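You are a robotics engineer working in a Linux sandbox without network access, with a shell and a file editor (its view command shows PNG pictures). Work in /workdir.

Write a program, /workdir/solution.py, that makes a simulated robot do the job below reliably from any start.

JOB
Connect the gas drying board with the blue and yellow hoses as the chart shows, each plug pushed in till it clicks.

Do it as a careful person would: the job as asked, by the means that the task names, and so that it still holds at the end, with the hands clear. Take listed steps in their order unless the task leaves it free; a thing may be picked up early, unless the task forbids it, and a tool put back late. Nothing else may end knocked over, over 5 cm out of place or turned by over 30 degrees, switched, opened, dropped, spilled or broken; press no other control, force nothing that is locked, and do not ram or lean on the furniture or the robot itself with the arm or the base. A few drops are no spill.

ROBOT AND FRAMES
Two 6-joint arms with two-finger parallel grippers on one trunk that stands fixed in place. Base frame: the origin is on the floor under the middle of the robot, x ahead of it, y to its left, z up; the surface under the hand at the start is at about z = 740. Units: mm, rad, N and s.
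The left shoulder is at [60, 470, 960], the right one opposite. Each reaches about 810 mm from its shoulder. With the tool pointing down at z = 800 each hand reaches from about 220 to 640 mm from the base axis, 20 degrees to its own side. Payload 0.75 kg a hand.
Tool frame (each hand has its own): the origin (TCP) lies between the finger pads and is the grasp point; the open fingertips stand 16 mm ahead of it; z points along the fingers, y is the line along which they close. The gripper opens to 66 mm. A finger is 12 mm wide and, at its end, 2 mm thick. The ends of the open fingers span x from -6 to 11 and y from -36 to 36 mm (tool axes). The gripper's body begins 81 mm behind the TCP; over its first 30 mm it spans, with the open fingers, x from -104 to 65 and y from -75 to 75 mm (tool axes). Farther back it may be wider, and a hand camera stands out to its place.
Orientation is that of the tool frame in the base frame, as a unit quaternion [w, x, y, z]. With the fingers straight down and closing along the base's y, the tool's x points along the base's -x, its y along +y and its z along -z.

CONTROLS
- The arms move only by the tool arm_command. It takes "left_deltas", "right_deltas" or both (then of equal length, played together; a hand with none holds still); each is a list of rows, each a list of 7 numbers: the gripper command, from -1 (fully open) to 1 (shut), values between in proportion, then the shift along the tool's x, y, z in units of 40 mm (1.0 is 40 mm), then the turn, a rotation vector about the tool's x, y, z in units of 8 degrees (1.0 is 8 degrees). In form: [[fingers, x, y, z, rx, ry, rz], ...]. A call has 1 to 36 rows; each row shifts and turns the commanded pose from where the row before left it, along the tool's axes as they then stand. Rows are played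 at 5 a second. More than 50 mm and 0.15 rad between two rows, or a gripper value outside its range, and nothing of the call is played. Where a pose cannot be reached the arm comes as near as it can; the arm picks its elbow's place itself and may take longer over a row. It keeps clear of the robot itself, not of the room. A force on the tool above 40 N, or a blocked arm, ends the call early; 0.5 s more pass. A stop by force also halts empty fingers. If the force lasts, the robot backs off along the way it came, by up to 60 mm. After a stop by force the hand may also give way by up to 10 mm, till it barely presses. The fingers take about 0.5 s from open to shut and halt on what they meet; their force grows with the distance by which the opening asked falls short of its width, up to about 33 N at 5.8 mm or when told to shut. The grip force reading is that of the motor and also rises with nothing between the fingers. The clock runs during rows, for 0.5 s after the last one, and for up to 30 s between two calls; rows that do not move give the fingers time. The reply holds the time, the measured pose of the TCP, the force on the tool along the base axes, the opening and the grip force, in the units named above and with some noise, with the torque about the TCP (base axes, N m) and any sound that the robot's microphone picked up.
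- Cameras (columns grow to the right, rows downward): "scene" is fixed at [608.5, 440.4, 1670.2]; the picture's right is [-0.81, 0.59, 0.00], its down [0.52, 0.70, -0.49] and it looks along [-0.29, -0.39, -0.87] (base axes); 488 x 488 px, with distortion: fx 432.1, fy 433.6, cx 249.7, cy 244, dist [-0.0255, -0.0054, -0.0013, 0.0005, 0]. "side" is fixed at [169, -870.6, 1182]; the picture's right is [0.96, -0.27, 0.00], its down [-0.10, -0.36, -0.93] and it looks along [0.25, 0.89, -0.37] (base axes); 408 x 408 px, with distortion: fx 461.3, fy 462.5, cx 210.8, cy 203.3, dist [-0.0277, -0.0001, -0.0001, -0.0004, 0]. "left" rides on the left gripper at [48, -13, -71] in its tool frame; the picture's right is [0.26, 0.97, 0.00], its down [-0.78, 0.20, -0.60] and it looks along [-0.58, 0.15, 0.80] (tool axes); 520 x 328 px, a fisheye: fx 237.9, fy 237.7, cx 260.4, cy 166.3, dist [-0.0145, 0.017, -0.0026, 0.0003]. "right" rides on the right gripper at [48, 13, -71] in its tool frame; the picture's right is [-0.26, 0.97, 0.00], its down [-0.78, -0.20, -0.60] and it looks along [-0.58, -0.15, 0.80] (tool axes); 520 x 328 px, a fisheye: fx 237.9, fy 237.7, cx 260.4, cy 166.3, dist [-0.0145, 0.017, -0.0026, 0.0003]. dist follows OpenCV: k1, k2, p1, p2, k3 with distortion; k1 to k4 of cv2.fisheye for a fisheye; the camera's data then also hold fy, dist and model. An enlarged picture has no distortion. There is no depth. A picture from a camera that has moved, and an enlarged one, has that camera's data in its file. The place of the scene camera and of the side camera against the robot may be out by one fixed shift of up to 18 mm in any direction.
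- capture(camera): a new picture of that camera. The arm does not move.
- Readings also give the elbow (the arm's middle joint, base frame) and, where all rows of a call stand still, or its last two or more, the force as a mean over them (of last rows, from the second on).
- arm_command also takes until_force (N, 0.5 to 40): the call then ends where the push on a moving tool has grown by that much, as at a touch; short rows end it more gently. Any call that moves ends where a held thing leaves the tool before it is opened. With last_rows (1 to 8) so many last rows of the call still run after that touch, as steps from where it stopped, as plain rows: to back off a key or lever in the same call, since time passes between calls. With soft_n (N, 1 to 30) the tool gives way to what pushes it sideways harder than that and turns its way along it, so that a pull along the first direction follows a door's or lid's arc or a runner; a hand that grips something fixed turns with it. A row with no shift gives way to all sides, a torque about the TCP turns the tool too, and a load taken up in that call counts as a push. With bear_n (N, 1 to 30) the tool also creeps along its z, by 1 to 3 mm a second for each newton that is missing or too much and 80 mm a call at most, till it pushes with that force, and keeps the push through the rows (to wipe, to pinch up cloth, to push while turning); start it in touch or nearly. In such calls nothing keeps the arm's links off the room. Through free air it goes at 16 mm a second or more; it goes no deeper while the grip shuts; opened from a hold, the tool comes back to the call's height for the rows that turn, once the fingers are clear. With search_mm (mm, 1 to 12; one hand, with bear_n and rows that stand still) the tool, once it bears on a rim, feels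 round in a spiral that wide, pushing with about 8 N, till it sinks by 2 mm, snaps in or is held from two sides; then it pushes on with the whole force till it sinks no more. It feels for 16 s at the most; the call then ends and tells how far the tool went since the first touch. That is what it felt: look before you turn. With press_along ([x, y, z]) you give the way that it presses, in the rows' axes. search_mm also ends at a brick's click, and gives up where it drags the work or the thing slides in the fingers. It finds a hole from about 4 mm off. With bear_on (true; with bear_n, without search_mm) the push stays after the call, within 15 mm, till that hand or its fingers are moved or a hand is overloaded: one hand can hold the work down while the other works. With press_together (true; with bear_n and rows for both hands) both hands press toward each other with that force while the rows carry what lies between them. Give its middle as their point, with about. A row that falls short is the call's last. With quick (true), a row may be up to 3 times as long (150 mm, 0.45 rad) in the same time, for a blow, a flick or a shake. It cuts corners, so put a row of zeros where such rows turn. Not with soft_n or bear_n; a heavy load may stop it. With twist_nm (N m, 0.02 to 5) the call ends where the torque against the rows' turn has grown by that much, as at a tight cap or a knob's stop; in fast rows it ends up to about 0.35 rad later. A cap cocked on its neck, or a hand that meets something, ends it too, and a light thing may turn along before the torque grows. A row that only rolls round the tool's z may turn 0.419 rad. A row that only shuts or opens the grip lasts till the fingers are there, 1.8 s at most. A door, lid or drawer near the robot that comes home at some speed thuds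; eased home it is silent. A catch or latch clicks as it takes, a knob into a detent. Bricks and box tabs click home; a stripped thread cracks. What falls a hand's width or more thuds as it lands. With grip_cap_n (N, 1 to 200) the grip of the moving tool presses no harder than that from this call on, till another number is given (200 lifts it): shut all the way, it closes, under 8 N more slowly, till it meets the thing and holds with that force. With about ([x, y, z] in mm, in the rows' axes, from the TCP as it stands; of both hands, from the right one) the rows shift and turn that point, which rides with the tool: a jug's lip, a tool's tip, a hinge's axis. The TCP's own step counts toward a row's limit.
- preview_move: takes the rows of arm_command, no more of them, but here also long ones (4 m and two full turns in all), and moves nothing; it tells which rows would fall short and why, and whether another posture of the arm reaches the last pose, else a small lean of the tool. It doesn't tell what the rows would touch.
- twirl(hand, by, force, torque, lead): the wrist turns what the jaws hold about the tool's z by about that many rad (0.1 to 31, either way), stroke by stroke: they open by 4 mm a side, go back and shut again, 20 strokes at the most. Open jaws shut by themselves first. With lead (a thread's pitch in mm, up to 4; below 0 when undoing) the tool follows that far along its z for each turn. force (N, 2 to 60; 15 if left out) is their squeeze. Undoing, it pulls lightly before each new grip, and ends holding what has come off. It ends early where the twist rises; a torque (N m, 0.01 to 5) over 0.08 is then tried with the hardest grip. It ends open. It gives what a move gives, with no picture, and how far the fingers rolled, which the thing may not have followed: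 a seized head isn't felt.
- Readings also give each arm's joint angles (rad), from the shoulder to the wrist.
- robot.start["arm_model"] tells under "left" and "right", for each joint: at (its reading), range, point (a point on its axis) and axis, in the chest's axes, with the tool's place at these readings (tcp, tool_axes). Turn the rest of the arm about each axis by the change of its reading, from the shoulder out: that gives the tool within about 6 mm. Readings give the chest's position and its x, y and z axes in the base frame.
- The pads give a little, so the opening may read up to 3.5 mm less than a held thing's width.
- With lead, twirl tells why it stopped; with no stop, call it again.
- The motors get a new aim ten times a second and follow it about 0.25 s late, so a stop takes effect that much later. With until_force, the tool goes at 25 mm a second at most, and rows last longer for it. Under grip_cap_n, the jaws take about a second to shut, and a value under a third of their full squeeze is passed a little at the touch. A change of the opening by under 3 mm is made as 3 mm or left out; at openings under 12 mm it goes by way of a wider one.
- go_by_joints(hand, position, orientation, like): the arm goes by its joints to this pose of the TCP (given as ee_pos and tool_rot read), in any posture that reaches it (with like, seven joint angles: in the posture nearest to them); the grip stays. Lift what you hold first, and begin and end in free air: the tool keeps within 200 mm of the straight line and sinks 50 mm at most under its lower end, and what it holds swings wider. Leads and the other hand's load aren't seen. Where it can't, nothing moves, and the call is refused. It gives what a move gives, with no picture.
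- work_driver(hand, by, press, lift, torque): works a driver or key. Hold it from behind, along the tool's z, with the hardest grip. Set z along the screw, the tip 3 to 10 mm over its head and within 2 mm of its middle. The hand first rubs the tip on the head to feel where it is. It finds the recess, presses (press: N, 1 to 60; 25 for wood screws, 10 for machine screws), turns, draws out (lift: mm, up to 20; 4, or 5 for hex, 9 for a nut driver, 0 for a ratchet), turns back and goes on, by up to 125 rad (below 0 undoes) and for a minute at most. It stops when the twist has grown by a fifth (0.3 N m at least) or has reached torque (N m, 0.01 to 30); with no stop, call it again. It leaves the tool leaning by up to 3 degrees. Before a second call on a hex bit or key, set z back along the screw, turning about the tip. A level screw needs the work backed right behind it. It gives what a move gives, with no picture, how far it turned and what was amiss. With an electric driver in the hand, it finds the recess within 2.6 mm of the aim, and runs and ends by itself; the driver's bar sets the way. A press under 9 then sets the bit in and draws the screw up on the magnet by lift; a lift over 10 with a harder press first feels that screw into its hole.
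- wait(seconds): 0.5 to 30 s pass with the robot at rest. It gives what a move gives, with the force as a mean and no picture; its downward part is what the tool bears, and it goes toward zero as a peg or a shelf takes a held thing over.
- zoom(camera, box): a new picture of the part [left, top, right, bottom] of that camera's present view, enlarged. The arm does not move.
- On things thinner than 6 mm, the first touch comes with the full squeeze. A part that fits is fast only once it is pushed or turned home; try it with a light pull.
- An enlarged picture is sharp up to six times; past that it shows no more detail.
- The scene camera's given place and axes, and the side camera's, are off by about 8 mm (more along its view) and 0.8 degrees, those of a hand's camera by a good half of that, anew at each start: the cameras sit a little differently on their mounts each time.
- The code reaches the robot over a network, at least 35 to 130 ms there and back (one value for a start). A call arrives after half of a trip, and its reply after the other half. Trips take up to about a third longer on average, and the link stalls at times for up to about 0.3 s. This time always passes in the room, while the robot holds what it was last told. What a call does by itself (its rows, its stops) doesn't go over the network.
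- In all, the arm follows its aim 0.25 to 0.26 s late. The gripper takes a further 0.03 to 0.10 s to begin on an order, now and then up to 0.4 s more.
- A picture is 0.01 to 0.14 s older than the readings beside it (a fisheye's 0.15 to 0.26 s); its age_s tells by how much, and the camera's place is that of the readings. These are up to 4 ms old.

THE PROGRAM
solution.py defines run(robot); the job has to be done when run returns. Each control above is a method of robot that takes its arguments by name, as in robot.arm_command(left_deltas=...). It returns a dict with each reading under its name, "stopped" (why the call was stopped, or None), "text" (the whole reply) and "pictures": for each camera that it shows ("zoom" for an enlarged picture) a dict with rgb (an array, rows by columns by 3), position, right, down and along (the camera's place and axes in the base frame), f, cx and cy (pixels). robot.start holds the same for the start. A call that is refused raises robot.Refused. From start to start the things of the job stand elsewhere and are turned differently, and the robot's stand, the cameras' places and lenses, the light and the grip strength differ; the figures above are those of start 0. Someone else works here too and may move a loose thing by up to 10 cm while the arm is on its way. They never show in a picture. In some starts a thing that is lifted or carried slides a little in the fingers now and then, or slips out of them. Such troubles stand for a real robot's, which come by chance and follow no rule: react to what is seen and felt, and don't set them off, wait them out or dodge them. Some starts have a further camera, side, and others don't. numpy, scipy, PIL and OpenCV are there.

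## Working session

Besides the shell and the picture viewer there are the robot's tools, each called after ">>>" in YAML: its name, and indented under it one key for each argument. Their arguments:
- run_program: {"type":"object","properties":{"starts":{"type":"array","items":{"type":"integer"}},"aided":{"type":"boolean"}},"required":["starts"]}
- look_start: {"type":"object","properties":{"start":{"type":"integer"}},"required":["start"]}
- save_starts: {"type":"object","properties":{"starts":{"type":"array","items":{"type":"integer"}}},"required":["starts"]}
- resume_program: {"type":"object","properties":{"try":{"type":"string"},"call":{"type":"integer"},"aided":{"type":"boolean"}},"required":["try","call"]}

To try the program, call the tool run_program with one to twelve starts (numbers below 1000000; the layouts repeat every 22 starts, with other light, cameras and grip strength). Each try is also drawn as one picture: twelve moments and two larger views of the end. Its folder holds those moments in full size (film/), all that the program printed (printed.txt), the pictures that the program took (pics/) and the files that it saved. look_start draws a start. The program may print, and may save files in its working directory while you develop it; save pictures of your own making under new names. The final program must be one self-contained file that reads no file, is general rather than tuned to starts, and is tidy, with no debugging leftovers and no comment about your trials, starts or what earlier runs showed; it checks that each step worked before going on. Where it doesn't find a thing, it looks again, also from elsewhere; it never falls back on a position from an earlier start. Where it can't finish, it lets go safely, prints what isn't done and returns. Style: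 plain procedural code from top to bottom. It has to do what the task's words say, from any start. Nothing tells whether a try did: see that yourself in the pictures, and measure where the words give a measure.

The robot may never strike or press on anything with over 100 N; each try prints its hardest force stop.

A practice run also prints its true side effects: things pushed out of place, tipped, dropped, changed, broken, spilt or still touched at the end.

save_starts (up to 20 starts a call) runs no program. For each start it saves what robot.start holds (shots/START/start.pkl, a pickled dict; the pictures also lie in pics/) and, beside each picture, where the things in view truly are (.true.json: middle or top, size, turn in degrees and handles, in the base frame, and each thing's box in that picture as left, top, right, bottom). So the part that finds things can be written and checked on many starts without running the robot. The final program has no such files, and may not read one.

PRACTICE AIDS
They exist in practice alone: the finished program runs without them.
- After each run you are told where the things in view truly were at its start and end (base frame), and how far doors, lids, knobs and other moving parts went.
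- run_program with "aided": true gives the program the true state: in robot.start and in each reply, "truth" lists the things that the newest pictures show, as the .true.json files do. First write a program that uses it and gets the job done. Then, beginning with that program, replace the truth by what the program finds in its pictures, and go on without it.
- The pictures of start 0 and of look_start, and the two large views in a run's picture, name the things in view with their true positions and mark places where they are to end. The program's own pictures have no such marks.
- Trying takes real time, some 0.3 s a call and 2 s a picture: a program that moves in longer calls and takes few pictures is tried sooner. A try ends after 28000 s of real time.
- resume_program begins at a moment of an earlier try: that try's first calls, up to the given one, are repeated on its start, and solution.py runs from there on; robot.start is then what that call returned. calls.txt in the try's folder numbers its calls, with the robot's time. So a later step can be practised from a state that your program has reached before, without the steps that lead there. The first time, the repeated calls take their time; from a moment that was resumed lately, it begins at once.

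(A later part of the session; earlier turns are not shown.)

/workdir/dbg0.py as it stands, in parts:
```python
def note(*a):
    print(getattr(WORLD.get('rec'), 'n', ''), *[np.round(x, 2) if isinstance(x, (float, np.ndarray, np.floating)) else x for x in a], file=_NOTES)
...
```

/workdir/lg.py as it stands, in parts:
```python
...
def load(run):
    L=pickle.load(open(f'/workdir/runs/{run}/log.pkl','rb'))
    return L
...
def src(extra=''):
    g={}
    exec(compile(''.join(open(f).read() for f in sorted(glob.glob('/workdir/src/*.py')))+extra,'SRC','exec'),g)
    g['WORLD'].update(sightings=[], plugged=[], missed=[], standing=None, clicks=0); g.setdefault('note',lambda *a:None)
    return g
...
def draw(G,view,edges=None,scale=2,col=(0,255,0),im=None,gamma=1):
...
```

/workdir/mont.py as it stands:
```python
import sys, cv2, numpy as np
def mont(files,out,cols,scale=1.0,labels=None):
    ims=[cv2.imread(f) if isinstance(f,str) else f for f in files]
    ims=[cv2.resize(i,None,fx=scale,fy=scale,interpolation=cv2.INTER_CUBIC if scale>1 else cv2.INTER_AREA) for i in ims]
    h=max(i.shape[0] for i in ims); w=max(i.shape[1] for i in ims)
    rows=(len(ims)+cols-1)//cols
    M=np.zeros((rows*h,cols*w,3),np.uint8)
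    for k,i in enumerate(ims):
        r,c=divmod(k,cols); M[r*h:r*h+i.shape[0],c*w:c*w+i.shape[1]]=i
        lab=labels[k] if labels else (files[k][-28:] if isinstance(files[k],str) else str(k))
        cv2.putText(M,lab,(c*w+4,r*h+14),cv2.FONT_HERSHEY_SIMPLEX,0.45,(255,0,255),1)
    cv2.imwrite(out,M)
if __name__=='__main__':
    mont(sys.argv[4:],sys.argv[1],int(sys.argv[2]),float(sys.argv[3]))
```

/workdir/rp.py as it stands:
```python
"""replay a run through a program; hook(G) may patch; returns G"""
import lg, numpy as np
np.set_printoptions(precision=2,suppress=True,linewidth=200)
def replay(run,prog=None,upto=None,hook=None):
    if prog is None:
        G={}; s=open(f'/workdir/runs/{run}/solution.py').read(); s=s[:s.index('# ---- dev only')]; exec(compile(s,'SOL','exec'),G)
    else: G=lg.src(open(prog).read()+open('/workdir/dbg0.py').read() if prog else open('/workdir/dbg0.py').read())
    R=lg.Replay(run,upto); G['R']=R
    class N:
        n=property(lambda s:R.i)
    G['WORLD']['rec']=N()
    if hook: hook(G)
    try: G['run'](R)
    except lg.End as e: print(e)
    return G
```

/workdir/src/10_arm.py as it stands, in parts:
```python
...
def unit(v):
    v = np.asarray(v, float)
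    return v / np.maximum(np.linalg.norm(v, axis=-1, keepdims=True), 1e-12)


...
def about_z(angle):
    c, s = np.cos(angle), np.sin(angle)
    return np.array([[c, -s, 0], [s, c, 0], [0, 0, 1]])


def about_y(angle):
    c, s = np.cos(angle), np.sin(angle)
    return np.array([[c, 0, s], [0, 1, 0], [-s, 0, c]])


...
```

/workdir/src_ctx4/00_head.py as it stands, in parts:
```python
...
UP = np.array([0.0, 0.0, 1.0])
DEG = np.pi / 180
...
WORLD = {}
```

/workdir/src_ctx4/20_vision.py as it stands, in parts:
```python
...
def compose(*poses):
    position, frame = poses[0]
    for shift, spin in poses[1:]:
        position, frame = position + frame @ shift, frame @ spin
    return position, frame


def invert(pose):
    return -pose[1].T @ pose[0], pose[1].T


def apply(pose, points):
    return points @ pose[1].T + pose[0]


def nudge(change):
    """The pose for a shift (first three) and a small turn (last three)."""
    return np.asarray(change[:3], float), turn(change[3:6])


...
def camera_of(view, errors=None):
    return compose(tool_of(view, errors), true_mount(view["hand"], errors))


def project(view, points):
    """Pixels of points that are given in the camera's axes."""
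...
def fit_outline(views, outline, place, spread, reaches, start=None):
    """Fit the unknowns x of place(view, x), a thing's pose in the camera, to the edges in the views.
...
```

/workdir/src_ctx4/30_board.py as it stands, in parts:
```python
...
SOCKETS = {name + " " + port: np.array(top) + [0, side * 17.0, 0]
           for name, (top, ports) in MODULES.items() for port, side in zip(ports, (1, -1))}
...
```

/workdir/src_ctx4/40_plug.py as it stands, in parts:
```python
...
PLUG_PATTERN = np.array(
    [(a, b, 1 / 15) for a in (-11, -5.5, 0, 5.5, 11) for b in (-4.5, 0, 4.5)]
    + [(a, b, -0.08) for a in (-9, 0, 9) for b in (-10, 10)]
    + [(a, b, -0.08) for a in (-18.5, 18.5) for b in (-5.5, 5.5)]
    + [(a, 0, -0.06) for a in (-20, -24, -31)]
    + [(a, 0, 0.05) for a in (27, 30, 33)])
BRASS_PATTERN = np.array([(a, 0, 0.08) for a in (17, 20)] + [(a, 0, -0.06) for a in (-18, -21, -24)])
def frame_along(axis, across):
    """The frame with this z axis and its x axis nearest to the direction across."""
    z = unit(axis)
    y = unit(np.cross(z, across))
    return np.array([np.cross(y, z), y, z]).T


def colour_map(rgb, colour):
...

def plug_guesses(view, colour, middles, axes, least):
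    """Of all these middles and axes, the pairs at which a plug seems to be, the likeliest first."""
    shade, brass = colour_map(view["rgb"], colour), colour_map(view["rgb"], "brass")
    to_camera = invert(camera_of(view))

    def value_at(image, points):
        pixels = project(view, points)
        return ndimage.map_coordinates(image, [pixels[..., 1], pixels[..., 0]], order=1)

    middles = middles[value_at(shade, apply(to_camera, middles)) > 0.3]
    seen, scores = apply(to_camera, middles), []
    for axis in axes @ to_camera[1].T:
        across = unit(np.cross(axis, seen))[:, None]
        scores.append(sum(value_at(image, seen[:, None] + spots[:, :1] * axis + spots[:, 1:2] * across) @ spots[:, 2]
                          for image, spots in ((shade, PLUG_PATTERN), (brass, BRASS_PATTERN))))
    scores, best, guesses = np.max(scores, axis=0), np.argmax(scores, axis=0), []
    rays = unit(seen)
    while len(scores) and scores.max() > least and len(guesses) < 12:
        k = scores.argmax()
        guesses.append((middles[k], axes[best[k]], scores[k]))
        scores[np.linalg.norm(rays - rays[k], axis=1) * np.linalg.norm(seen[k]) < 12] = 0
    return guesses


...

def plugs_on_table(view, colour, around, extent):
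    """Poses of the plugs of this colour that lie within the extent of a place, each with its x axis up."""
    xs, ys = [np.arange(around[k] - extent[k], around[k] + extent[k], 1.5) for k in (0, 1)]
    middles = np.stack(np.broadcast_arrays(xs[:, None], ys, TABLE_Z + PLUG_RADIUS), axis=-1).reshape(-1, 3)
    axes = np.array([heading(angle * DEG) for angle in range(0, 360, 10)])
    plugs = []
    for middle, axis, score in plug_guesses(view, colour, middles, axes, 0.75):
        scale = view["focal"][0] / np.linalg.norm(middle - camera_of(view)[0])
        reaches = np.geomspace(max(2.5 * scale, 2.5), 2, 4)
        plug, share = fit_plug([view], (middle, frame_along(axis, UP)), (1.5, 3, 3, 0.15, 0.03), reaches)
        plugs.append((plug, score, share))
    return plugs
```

```bash
cd /workdir && cp -r src src_ok029 && python - <<'E'
def sub(f,a,b):
    s=open(f).read(); assert s.count(a)==1,(f,a,s.count(a)); open(f,'w').write(s.replace(a,b))
# pattern scores shared by one-view and many-view searches
f='src/40_plug.py'; s=open(f).read()
a=s.index('def plug_guesses('); b=s.index('def plugs_on_table(')
s=s[:a]+'''def value_at(view, image, points):
    """Values of a map of the picture at points that are given in the camera's axes."""
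    pixels = project(view, points)
    return ndimage.map_coordinates(image, [pixels[..., 1], pixels[..., 0]], order=1)


def plug_scores(view, colour, middles, axes):
    """For each axis and each middle, how much the picture looks as if a plug were there."""
    to_camera = invert(camera_of(view))
    seen, scores = apply(to_camera, middles)[:, None], np.zeros((len(axes), len(middles)))
    for image, spots in ((colour_map(view["rgb"], colour), PLUG_PATTERN),
                         (colour_map(view["rgb"], "brass"), BRASS_PATTERN)):
        for row, axis in zip(scores, axes @ to_camera[1].T):
            row += value_at(view, image, seen + spots[:, :1] * axis + spots[:, 1:2] * unit(np.cross(axis, seen))) @ spots[:, 2]
    return scores


def plug_guesses(view, colour, middles, axes, least):
    """Of all these middles and axes, the pairs at which a plug seems to be, the likeliest first."""
    seen = apply(invert(camera_of(view)), middles)
    coloured = value_at(view, colour_map(view["rgb"], colour), seen) > 0.3
    middles, seen = middles[coloured], seen[coloured]
    scores = plug_scores(view, colour, middles, axes)
    scores, best, rays, guesses = scores.max(axis=0), scores.argmax(axis=0), unit(seen), []
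    while len(scores) and scores.max() > least and len(guesses) < 12:
        k = scores.argmax()
        guesses.append((middles[k], axes[best[k]], scores[k]))
        scores[np.linalg.norm(rays - rays[k], axis=1) * np.linalg.norm(seen[k]) < 12] = 0
    return guesses


def fit_plug(views, plug, spread, reaches):
    """Fit a plug's pose to pictures; spread tells how far it may shift along its axes and turn about its x and y."""
    seen = {id(view): compose(invert(camera_of(view)), plug) for view in views}
    x, _, share = fit_outline(views, plug_outline, lambda view, x: compose(seen[id(view)], nudge(np.r_[x, 0])),
                              np.array(spread, float), reaches)
    return compose(plug, nudge(np.r_[x, 0])), share


'''+s[b:]
s=s.rstrip('\n')+'''


def fallen_plugs(views, colour):
    """Poses of the plugs of this colour that lie loose on or before the board, from pictures from several sides."""
    grid = np.mgrid[-170:130:3, -200:201:3, 7:125:3].reshape(3, -1).T
    for socket in WORLD["plugged"]:
        grid = grid[np.linalg.norm(grid - SOCKETS[socket] - 13 * UP, axis=1) > 17]
    middles = apply(WORLD["board"], grid)
    votes = [value_at(view, cv2.erode(colour_map(view["rgb"], colour), np.ones((5, 5))),
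                      apply(invert(camera_of(view)), middles)) for view in views]
    middles = middles[np.mean(votes, axis=0) > 0.55]
    axes = np.array([about_z(azimuth) @ about_y(tilt)[:, 2] for tilt in np.arange(10, 180, 20) * DEG
                     for azimuth in np.arange(0, 2 * np.pi, 0.35 / np.sin(tilt))])
    scores = np.mean([np.maximum(plug_scores(view, colour, middles, axes), 0) for view in views], axis=0)
    scores, best, plugs = scores.max(axis=0), scores.argmax(axis=0), []
    while len(scores) and scores.max() > 0.5:
        k = scores.argmax()
        plug, share = fit_plug(views, (middles[k], frame_along(axes[best[k]], UP)), (3, 3, 3, 0.2, 0.2), (5, 4, 3, 2, 2))
        note("fallen", apply(invert(WORLD["board"]), plug[0]), plug[0], plug[1][:, 2], scores[k], share)
        if share > 0.3:
            plugs.append(plug)
        scores[np.linalg.norm(middles - middles[k], axis=1) < 20] = 0
    return plugs


'''
open(f,'w').write(s)
E
cat > t37.py <<'E'
import rp,sys,numpy as np,pickle,lg
for run in sys.argv[1:]:
    out=[]
    def hook(G):
        tl=G['top_look']; la=G['look_at']; on=[0]
        def top_look(r):
            on[0]=[]; tl(r); out.append(on[0]); on[0]=0
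        def look_at(*a):
            v=la(*a)
            if on[0]!=0: on[0].append(v)
            return v
        G['top_look']=top_look; G['look_at']=look_at
    G=rp.replay(run,hook=hook); G['WORLD'].pop('rec'); pickle.dump((out,G['ARM'],G['WORLD']),open(f'v/drop_{run}.pkl','wb'))
E
(python t37.py 030_start9 > o1.txt 2>&1 &) ; python t37.py 030_start15 030_start13; cat o1.txt
cat > t38.py <<'E'
import lg,pickle,glob,numpy as np,time
from mont import mont
np.set_printoptions(suppress=True,precision=2,linewidth=220)
G=lg.src(); G['note']=lambda *a:print('   ',*[np.round(x,2) if not isinstance(x,str) else x for x in a]); ims=[];lab=[]
for f in sorted(glob.glob('v/drop_030*.pkl')):
    out,A,W=pickle.load(open(f,'rb')); G['ARM'].update(A); G['WORLD'].update(W)
    for k,views in enumerate(out):
        t=time.time(); print(f,k,[G['sight_board'](v) is not None for v in views]); P=G['fallen_plugs'](views,'blue'); print('   t',time.time()-t)
        im=lg.draw(G,views[0],None,1)
        for p in P:
            pc=G['compose'](G['invert'](G['camera_of'](views[0])),p); im=lg.draw(G,views[0],G['moved'](G['plug_outline'](0,G['invert'](pc)[0]),pc),1,(0,0,255),im)
        ims.append(im[60:400]);lab.append(f[10:-4])
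mont(ims,'v/a.png',3,0.9,lab)
E
python t38.py
```

```text
v/drop_030_start13.pkl 0 [True, True]
    fallen [ -9.78 -47.25  49.04] [421.77  81.53 789.04] [ 0.93  0.36 -0.02] 1.2 0.62
    fallen [44.82  8.01 10.61] [470.   142.43 750.61] [ 0.4  -0.66 -0.64] 0.99 0.49
    fallen [29.58 10.67 30.95] [454.55 143.4  770.95] [-0.49 -0.56  0.67] 0.95 0.24
   t 0.5392816066741943
v/drop_030_start13.pkl 1 [True, True]
    fallen [ -70.74 -110.53    8.16] [368.1   11.91 748.16] [0.45 0.89 0.03] 1.2 0.61
    fallen [ -9.03 -47.96  47.38] [422.6   80.84 787.38] [0.82 0.51 0.26] 1.09 0.51
    fallen [ 40.48 -17.37  17.31] [468.48 116.66 757.31] [-0.53  0.7   0.48] 1.0 0.4
    fallen [ 24.87 -12.83  37.5 ] [452.46 119.47 777.5 ] [ 0.56  0.04 -0.83] 0.89 0.36
    fallen [17.22  7.06 33.87] [442.69 138.4  773.87] [ 0.58 -0.05 -0.81] 0.84 0.5
    fallen [34.03  2.2  16.85] [459.93 135.41 756.85] [-0.59 -0.08  0.81] 0.74 0.36
    fallen [-32.94 -18.52  94.34] [395.63 107.49 834.34] [-0.66  0.22  0.72] 0.69 0.26
    fallen [ -80.08 -108.88   27.93] [358.63  12.53 767.93] [-0.19  0.75  0.64] 0.68 0.22
    fallen [101.85 -85.75 101.67] [536.95  55.39 841.67] [ 0.84 -0.5  -0.2 ] 0.63 0.25
   t 0.6222162246704102
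v/drop_030_start13.pkl 2 [True, True]
    fallen [ -70.31 -110.95    7.19] [368.65  11.5  747.19] [0.46 0.89 0.02] 1.21 0.62
    fallen [-123.54   92.81    7.12] [293.5  208.24 747.12] [ 0.22 -0.97 -0.04] 1.19 0.64
    fallen [ -4.98 -48.93  51.97] [426.82  80.29 791.97] [ 0.71  0.59 -0.38] 1.05 0.55
    fallen [ 42.2  -18.29  15.42] [470.38 115.89 755.42] [ 0.22  0.93 -0.31] 0.93 0.44
    fallen [-127.95   91.74   27.59] [289.23 206.69 767.59] [-0.07 -0.77  0.64] 0.91 0.27
    fallen [ -6.16 -33.71  72.63] [423.99  95.28 812.63] [ 0.41 -0.33 -0.85] 0.88 0.23
    fallen [-35.68 -22.93 100.92] [393.47 102.77 840.92] [ 0.62  0.08 -0.78] 0.85 0.32
    fallen [ 27.03 -16.    34.23] [455.04 116.51 774.23] [-0.61  0.68  0.39] 0.84 0.35
    fallen [21.13  6.42 28.76] [446.73 138.16 768.76] [ 0.62 -0.17 -0.77] 0.82 0.27
    fallen [ 15.01 -25.98  51.92] [444.18 105.28 791.92] [-0.45  0.66  0.61] 0.81 0.32
    fallen [100.1  -86.18 102.42] [535.34  54.73 842.42] [ 0.84 -0.49 -0.22] 0.7 0.29
    fallen [ 98.37  86.61 100.22] [514.76 226.3  840.22] [-0.61 -0.37  0.7 ] 0.68 0.35
    fallen [ -79.39 -104.1    31.22] [358.87  17.32 771.22] [ 0.41 -0.47 -0.78] 0.66 0.21
    fallen [ 21.67 -54.63  33.65] [453.94  77.52 773.65] [ 0.25 -0.44 -0.86] 0.64 0.39
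    fallen [-17.7  -51.9   69.17] [414.51  75.94 809.17] [ 0.23 -0.41 -0.88] 0.57 0.27
    fallen [ 46.26 -45.09   8.03] [477.34  89.7  748.03] [-0.47  0.17  0.87] 0.57 0.32
    fallen [52.89 -4.68  5.47] [479.52 130.59 745.47] [-0.18 -0.89 -0.42] 0.55 0.22
    fallen [-35.52  23.62 117.41] [388.54 149.06 857.41] [ 0.38  0.39 -0.84] 0.52 0.18
    fallen [-128.24   66.59   47.7 ] [291.69 181.66 787.7 ] [ 0.2  -0.1  -0.97] 0.51 0.23
   t 0.8665151596069336
v/drop_030_start15.pkl 0 [True, True]
    fallen [102.02 -86.35 107.52] [573.46 -94.61 847.52] [-0.56  0.41 -0.72] 0.7 0.32
   t 0.373790979385376
v/drop_030_start15.pkl 1 [True, True]
    fallen [-35.16 -19.65  49.1 ] [429.65 -43.77 789.1 ] [0.59 0.81 0.05] 1.19 0.59
    fallen [-57.23  14.07  17.49] [403.92 -12.74 757.49] [ 0.77 -0.34  0.54] 1.17 0.55
    fallen [-42.39 -15.9   61.61] [422.04 -40.85 801.61] [ 0.68  0.67 -0.29] 0.78 0.32
    fallen [-16.84  -8.75  16.64] [446.62 -30.88 756.64] [0.43 0.87 0.24] 0.68 0.27
    fallen [-55.86 -13.09  79.65] [408.34 -39.57 819.65] [ 0.5   0.1  -0.86] 0.57 0.19
   t 0.5652532577514648
v/drop_030_start15.pkl 2 [True, True]
    fallen [-30.82   2.04  44.14] [431.62 -21.82 784.14] [0.51 0.84 0.15] 1.18 0.66
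    fallen [-59.08 123.87   8.57] [389.87  96.07 748.57] [ 0.25 -0.96  0.16] 1.14 0.61
    fallen [-27.55 -55.96  46.03] [441.37 -79.09 786.03] [0.36 0.93 0.06] 1.12 0.56
    fallen [-68.12  57.16  29.52] [388.37  28.76 769.52] [-0.11 -0.77  0.63] 1.03 0.44
    fallen [-67.37 112.94  30.44] [382.86  84.27 770.44] [ 0.37  0.29 -0.88] 0.93 0.37
    fallen [-63.77 -17.71 108.18] [401.09 -45.15 848.18] [ 0.61  0.34 -0.72] 0.92 0.23
    fallen [-89.51  67.11  89.02] [366.    36.25 829.02] [ 0.1  -0.57  0.81] 0.82 0.17
    fallen [-19.05 -60.37  25.56] [450.31 -82.52 765.56] [-0.19  0.44  0.88] 0.79 0.33
    fallen [-37.38 -57.71  64.04] [431.8  -81.93 804.04] [ 0.4  -0.45 -0.8 ] 0.75 0.24
    fallen [101.25  89.19 104.62] [553.08  79.59 844.62] [-0.06 -0.51 -0.86] 0.71 0.25
    fallen [53.89 93.53  8.57] [505.53  78.59 748.57] [-0.37 -0.04  0.93] 0.69 0.34
    fallen [101.04 -82.24 100.97] [572.09 -90.78 840.97] [-0.29 -0.1   0.95] 0.68 0.3
    fallen [-71.03  15.68 104.99] [390.14 -12.78 844.99] [-0.28  0.49  0.83] 0.68 0.21
    fallen [-19.6   10.65  25.32] [441.81 -12.01 765.32] [0.44 0.81 0.39] 0.64 0.39
    fallen [-41.08   5.71  59.62] [421.01 -19.33 799.62] [ 0.7   0.23 -0.68] 0.63 0.35
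    fallen [-81.11  35.73  62.25] [377.87   6.01 802.25] [-0.34  0.31  0.89] 0.62 0.24
    fallen [-53.5   41.1   58.36] [404.7   14.44 798.36] [ 0.38  0.32 -0.87] 0.56 0.23
    fallen [20.08 71.01 46.86] [474.47  52.42 786.86] [ 0.65  0.44 -0.62] 0.54 0.28
    fallen [-100.67   47.92  113.11] [357.06  15.93 853.11] [-0.54  0.12  0.84] 0.52 0.18
   t 0.9866855144500732
v/drop_030_start9.pkl 0 [True, True]
    fallen [39.42 40.05 32.27] [392.27  21.   772.27] [-0.24  0.54  0.81] 1.03 0.57
    fallen [44.71 38.06 15.74] [397.62  19.15 755.74] [-0.33 -0.33  0.88] 0.77 0.32
    fallen [ 98.05 -87.26 102.15] [ 454.43 -104.63  842.15] [ 0.67 -0.63 -0.4 ] 0.58 0.21
   t 0.4023432731628418
v/drop_030_start9.pkl 1 [True, True]
    fallen [43.87 16.71 11.83] [397.4   -2.28 751.83] [-0.15 -0.93  0.32] 1.08 0.35
    fallen [-3.4   1.48 17.9 ] [350.58 -18.8  757.9 ] [ 1.   -0.08 -0.03] 1.02 0.53
    fallen [46.02 49.79 29.97] [398.64  30.86 769.97] [-0.36  0.56  0.75] 0.92 0.57
    fallen [28.83 24.13 33.1 ] [382.16   4.72 773.1 ] [-0.52 -0.53  0.67] 0.89 0.34
    fallen [35.22 48.53 44.85] [387.87  29.3  784.85] [ 0.5  -0.15 -0.85] 0.79 0.38
    fallen [ 31.21 -94.21  31.02] [ 387.82 -113.5   771.02] [ 0.63 -0.51 -0.59] 0.7 0.19
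    fallen [ 9.71  7.24 57.48] [363.51 -12.68 797.48] [ 0.51 -0.54 -0.67] 0.67 0.29
    fallen [ 98.72 -87.3  101.5 ] [ 455.12 -104.72  841.5 ] [-0.65  0.38  0.66] 0.64 0.32
    fallen [ 36.19 -15.11  24.94] [390.61 -34.3  764.94] [ 0.06  0.96 -0.27] 0.62 0.31
    fallen [ 12.96 -96.1   47.71] [ 369.64 -115.9   787.71] [ 0.56 -0.46 -0.69] 0.61 0.32
    fallen [  46.04 -106.77    8.88] [ 402.99 -125.65  748.88] [-0.19  0.98  0.08] 0.6 0.24
    fallen [  28.23 -117.72   26.16] [ 385.5  -137.09  766.16] [ 0.63  0.1  -0.77] 0.52 0.34
   t 0.6493856906890869
v/drop_030_start9.pkl 2 [True, True]
    fallen [-9.15  1.23 21.02] [344.87 -19.16 761.02] [ 0.95  0.06 -0.31] 0.94 0.41
    fallen [52.69 49.33 29.94] [405.36  30.64 769.94] [-0.74  0.13  0.67] 0.92 0.3
    fallen [14.55 10.35 50.33] [368.31  -9.38 790.33] [-0.41 -0.17 -0.9 ] 0.86 0.19
    fallen [50.44 30.52  7.46] [403.63  11.78 747.46] [ 0.81 -0.43 -0.39] 0.75 0.19
    fallen [25.05 29.07 58.48] [378.28   9.63 798.48] [ 0.59 -0.07 -0.8 ] 0.68 0.16
    fallen [54.85 -4.3  10.83] [409.   -22.9  750.83] [-0.11 -0.6  -0.79] 0.64 0.16
    fallen [41.68 24.48 26.9 ] [395.04   5.5  766.9 ] [-0.23  0.33  0.92] 0.62 0.24
    fallen [-3.28  7.9  57.39] [350.55 -12.33 797.39] [0.28 0.87 0.4 ] 0.62 0.25
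    fallen [19.64  7.27 27.33] [373.48 -12.32 767.33] [ 0.52  0.53 -0.67] 0.6 0.11
    fallen [-8.11 -1.76 82.79] [346.   -22.11 822.79] [ 0.12  0.49 -0.86] 0.55 0.21
    fallen [-26.35 -12.   104.94] [328.05 -32.86 844.94] [ 0.6  -0.43 -0.67] 0.53 0.23
    fallen [ 49.84 -46.77   7.89] [405.17 -65.5  747.89] [ 0.63  0.07 -0.78] 0.51 0.42
   t 0.6458094120025635
```

```bash
cd /workdir && ls && cat mk.sh && wc -l src/*.py && cat e13.py dbg0.py dbg.py e14.py
```

```text
a1.py
calls.py
dbg.py
dbg0.py
dev.py
e1.py
e10.py
e11.py
e12.py
e13.py
e14.py
e2.py
e3.py
e4.py
e5.py
e6.py
e7.py
e8.py
e9.py
geo.py
kin.py
lg.py
mk.sh
mkr.sh
mont.py
o1.txt
p1.py
p2.py
pics
pics.py
rp.py
runs
shots
sm.py
sm2.py
solution.py
src
src_ctx3
src_ctx4
src_ok029
start0
t1.py
t10.py
t11.py
t12.py
t13.py
t14.py
t15.py
t16.py
t17.py
t18.py
t19.py
t2.py
t20.py
t21.py
t22.py
t22b.py
t23.py
t24.py
t25.py
t26.py
t27.py
t28.py
t29.py
t3.py
t30.py
t31.py
t32.py
t33.py
t34.py
t35.py
t36.py
t37.py
t38.py
t4.py
t5.py
t6.py
t7.py
t8.py
t9.py
v
#!/bin/sh
cd /workdir && cat src/*.py $1 dbg0.py dbg.py > solution.py && python -m pyflakes solution.py 2>/dev/null | grep -v "imported but" ; python -c "import ast;ast.parse(open('/workdir/solution.py').read())"
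   25 src/00_head.py
  371 src/10_arm.py
  224 src/20_vision.py
  107 src/30_board.py
   72 src/35_calib.py
  114 src/40_plug.py
   88 src/50_room.py
   58 src/60_survey.py
  191 src/70_pick.py
  159 src/80_insert.py
  250 src/90_job.py
 1659 total

def snap(robot,cams=('scene',)):
    for c in cams:
        if c in robot.start['pictures']: robot.capture(camera=c)
def note(*a):
    print(getattr(WORLD.get('rec'), 'n', ''), *[np.round(x, 2) if isinstance(x, (float, np.ndarray, np.floating)) else x for x in a], file=_NOTES)
import io as _io
_NOTES = _io.StringIO()
np.set_printoptions(suppress=True, linewidth=200)

# ---- dev only: log every call; RESUME=(run, call) replays that run's log up to the call
import pickle as _pk, time as _tm, traceback as _tb
_run = run
def _dec(x):
    x = dict(x); x['pictures'] = {c: dict(p, rgb=cv2.imdecode(np.frombuffer(p['rgb'], np.uint8), 1)) for c, p in x.get('pictures', {}).items()}
    return x
class _Rec:
    def __init__(s, r):
        s._r = r; s.Refused = r.Refused; s.n = 0
        if globals().get('RESUME'):
            s.log = _pk.load(open(f'/workdir/runs/{RESUME[0]}/log.pkl', 'rb'))[:RESUME[1] + 1]; s.start = _dec(s.log[0][2])
        else:
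            s.start = r.start; s.log = [('start', {}, s._strip(r.start))]
    def _strip(s, x):
        x = dict(x); x['pictures'] = {c: dict(p, rgb=cv2.imencode('.png', p['rgb'])[1].tobytes()) for c, p in x.get('pictures', {}).items()}
        return x
    def __getattr__(s, n):
        def f(**k):
            s.n += 1
            if s.n < len(s.log):
                m, _, x = s.log[s.n]
                assert m == n, (s.n, m, n)
                if isinstance(x, tuple): raise s.Refused(x[1])
                return _dec(x)
            try: x = getattr(s._r, n)(**k)
            except s.Refused as e:
                s.log.append((n, k, ('refused', str(e)))); raise
            s.log.append((n, k, s._strip(x))); return x
        return f
def run(robot):
    r = WORLD['rec'] = _Rec(robot)
    try: _run(r)
    finally:
        _pk.dump(r.log, open('log.pkl', 'wb')); open('notes.txt', 'w').write(_NOTES.getvalue())

def snap(robot,cams=('scene',)):
    for c in cams:
        if c in robot.start['pictures']: robot.capture(camera=c)
def top_look(robot):
    for hand in HANDS:
        park(robot, OTHER[hand]); set_opening(hand, FULL_OPENING)
        target = apply(WORLD["board"], np.array([10.0, SIDE[hand] * 40, 40]))
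        q = aimed(hand, target, tool_frame(WORLD["place"][2] - SIDE[hand] * 20 * DEG, 25 * DEG), 330)
        go(robot, {hand: q}); look_at(robot, hand, target, 0.65); note('top', hand)
def run(robot):
    global catch
    WORLD.update(sightings=[], plugged=[], missed=[], standing=None, clicks=0)
    read_arms(robot)
    for hand in HANDS:
        reset_command(robot, hand, ARM[hand]["read"])
    find_board(robot); [calibrate_arm(robot, hand) for hand in HANDS]
    for colour, *sockets in CHART[:3]: connect(robot, colour, sockets)
    catch = lambda robot, hand, place, colour: (robot.wait(seconds=1), grip(robot, OTHER[hand], 30), robot.wait(seconds=2))
    for colour, *sockets in [CHART[3], CHART[5], CHART[4]]:
        fetch_hose(robot, colour, sockets)
        take_other_end(robot, [h for h in HANDS if holds_plug(h)][0], colour, 45 * DEG)
        top_look(robot)
```

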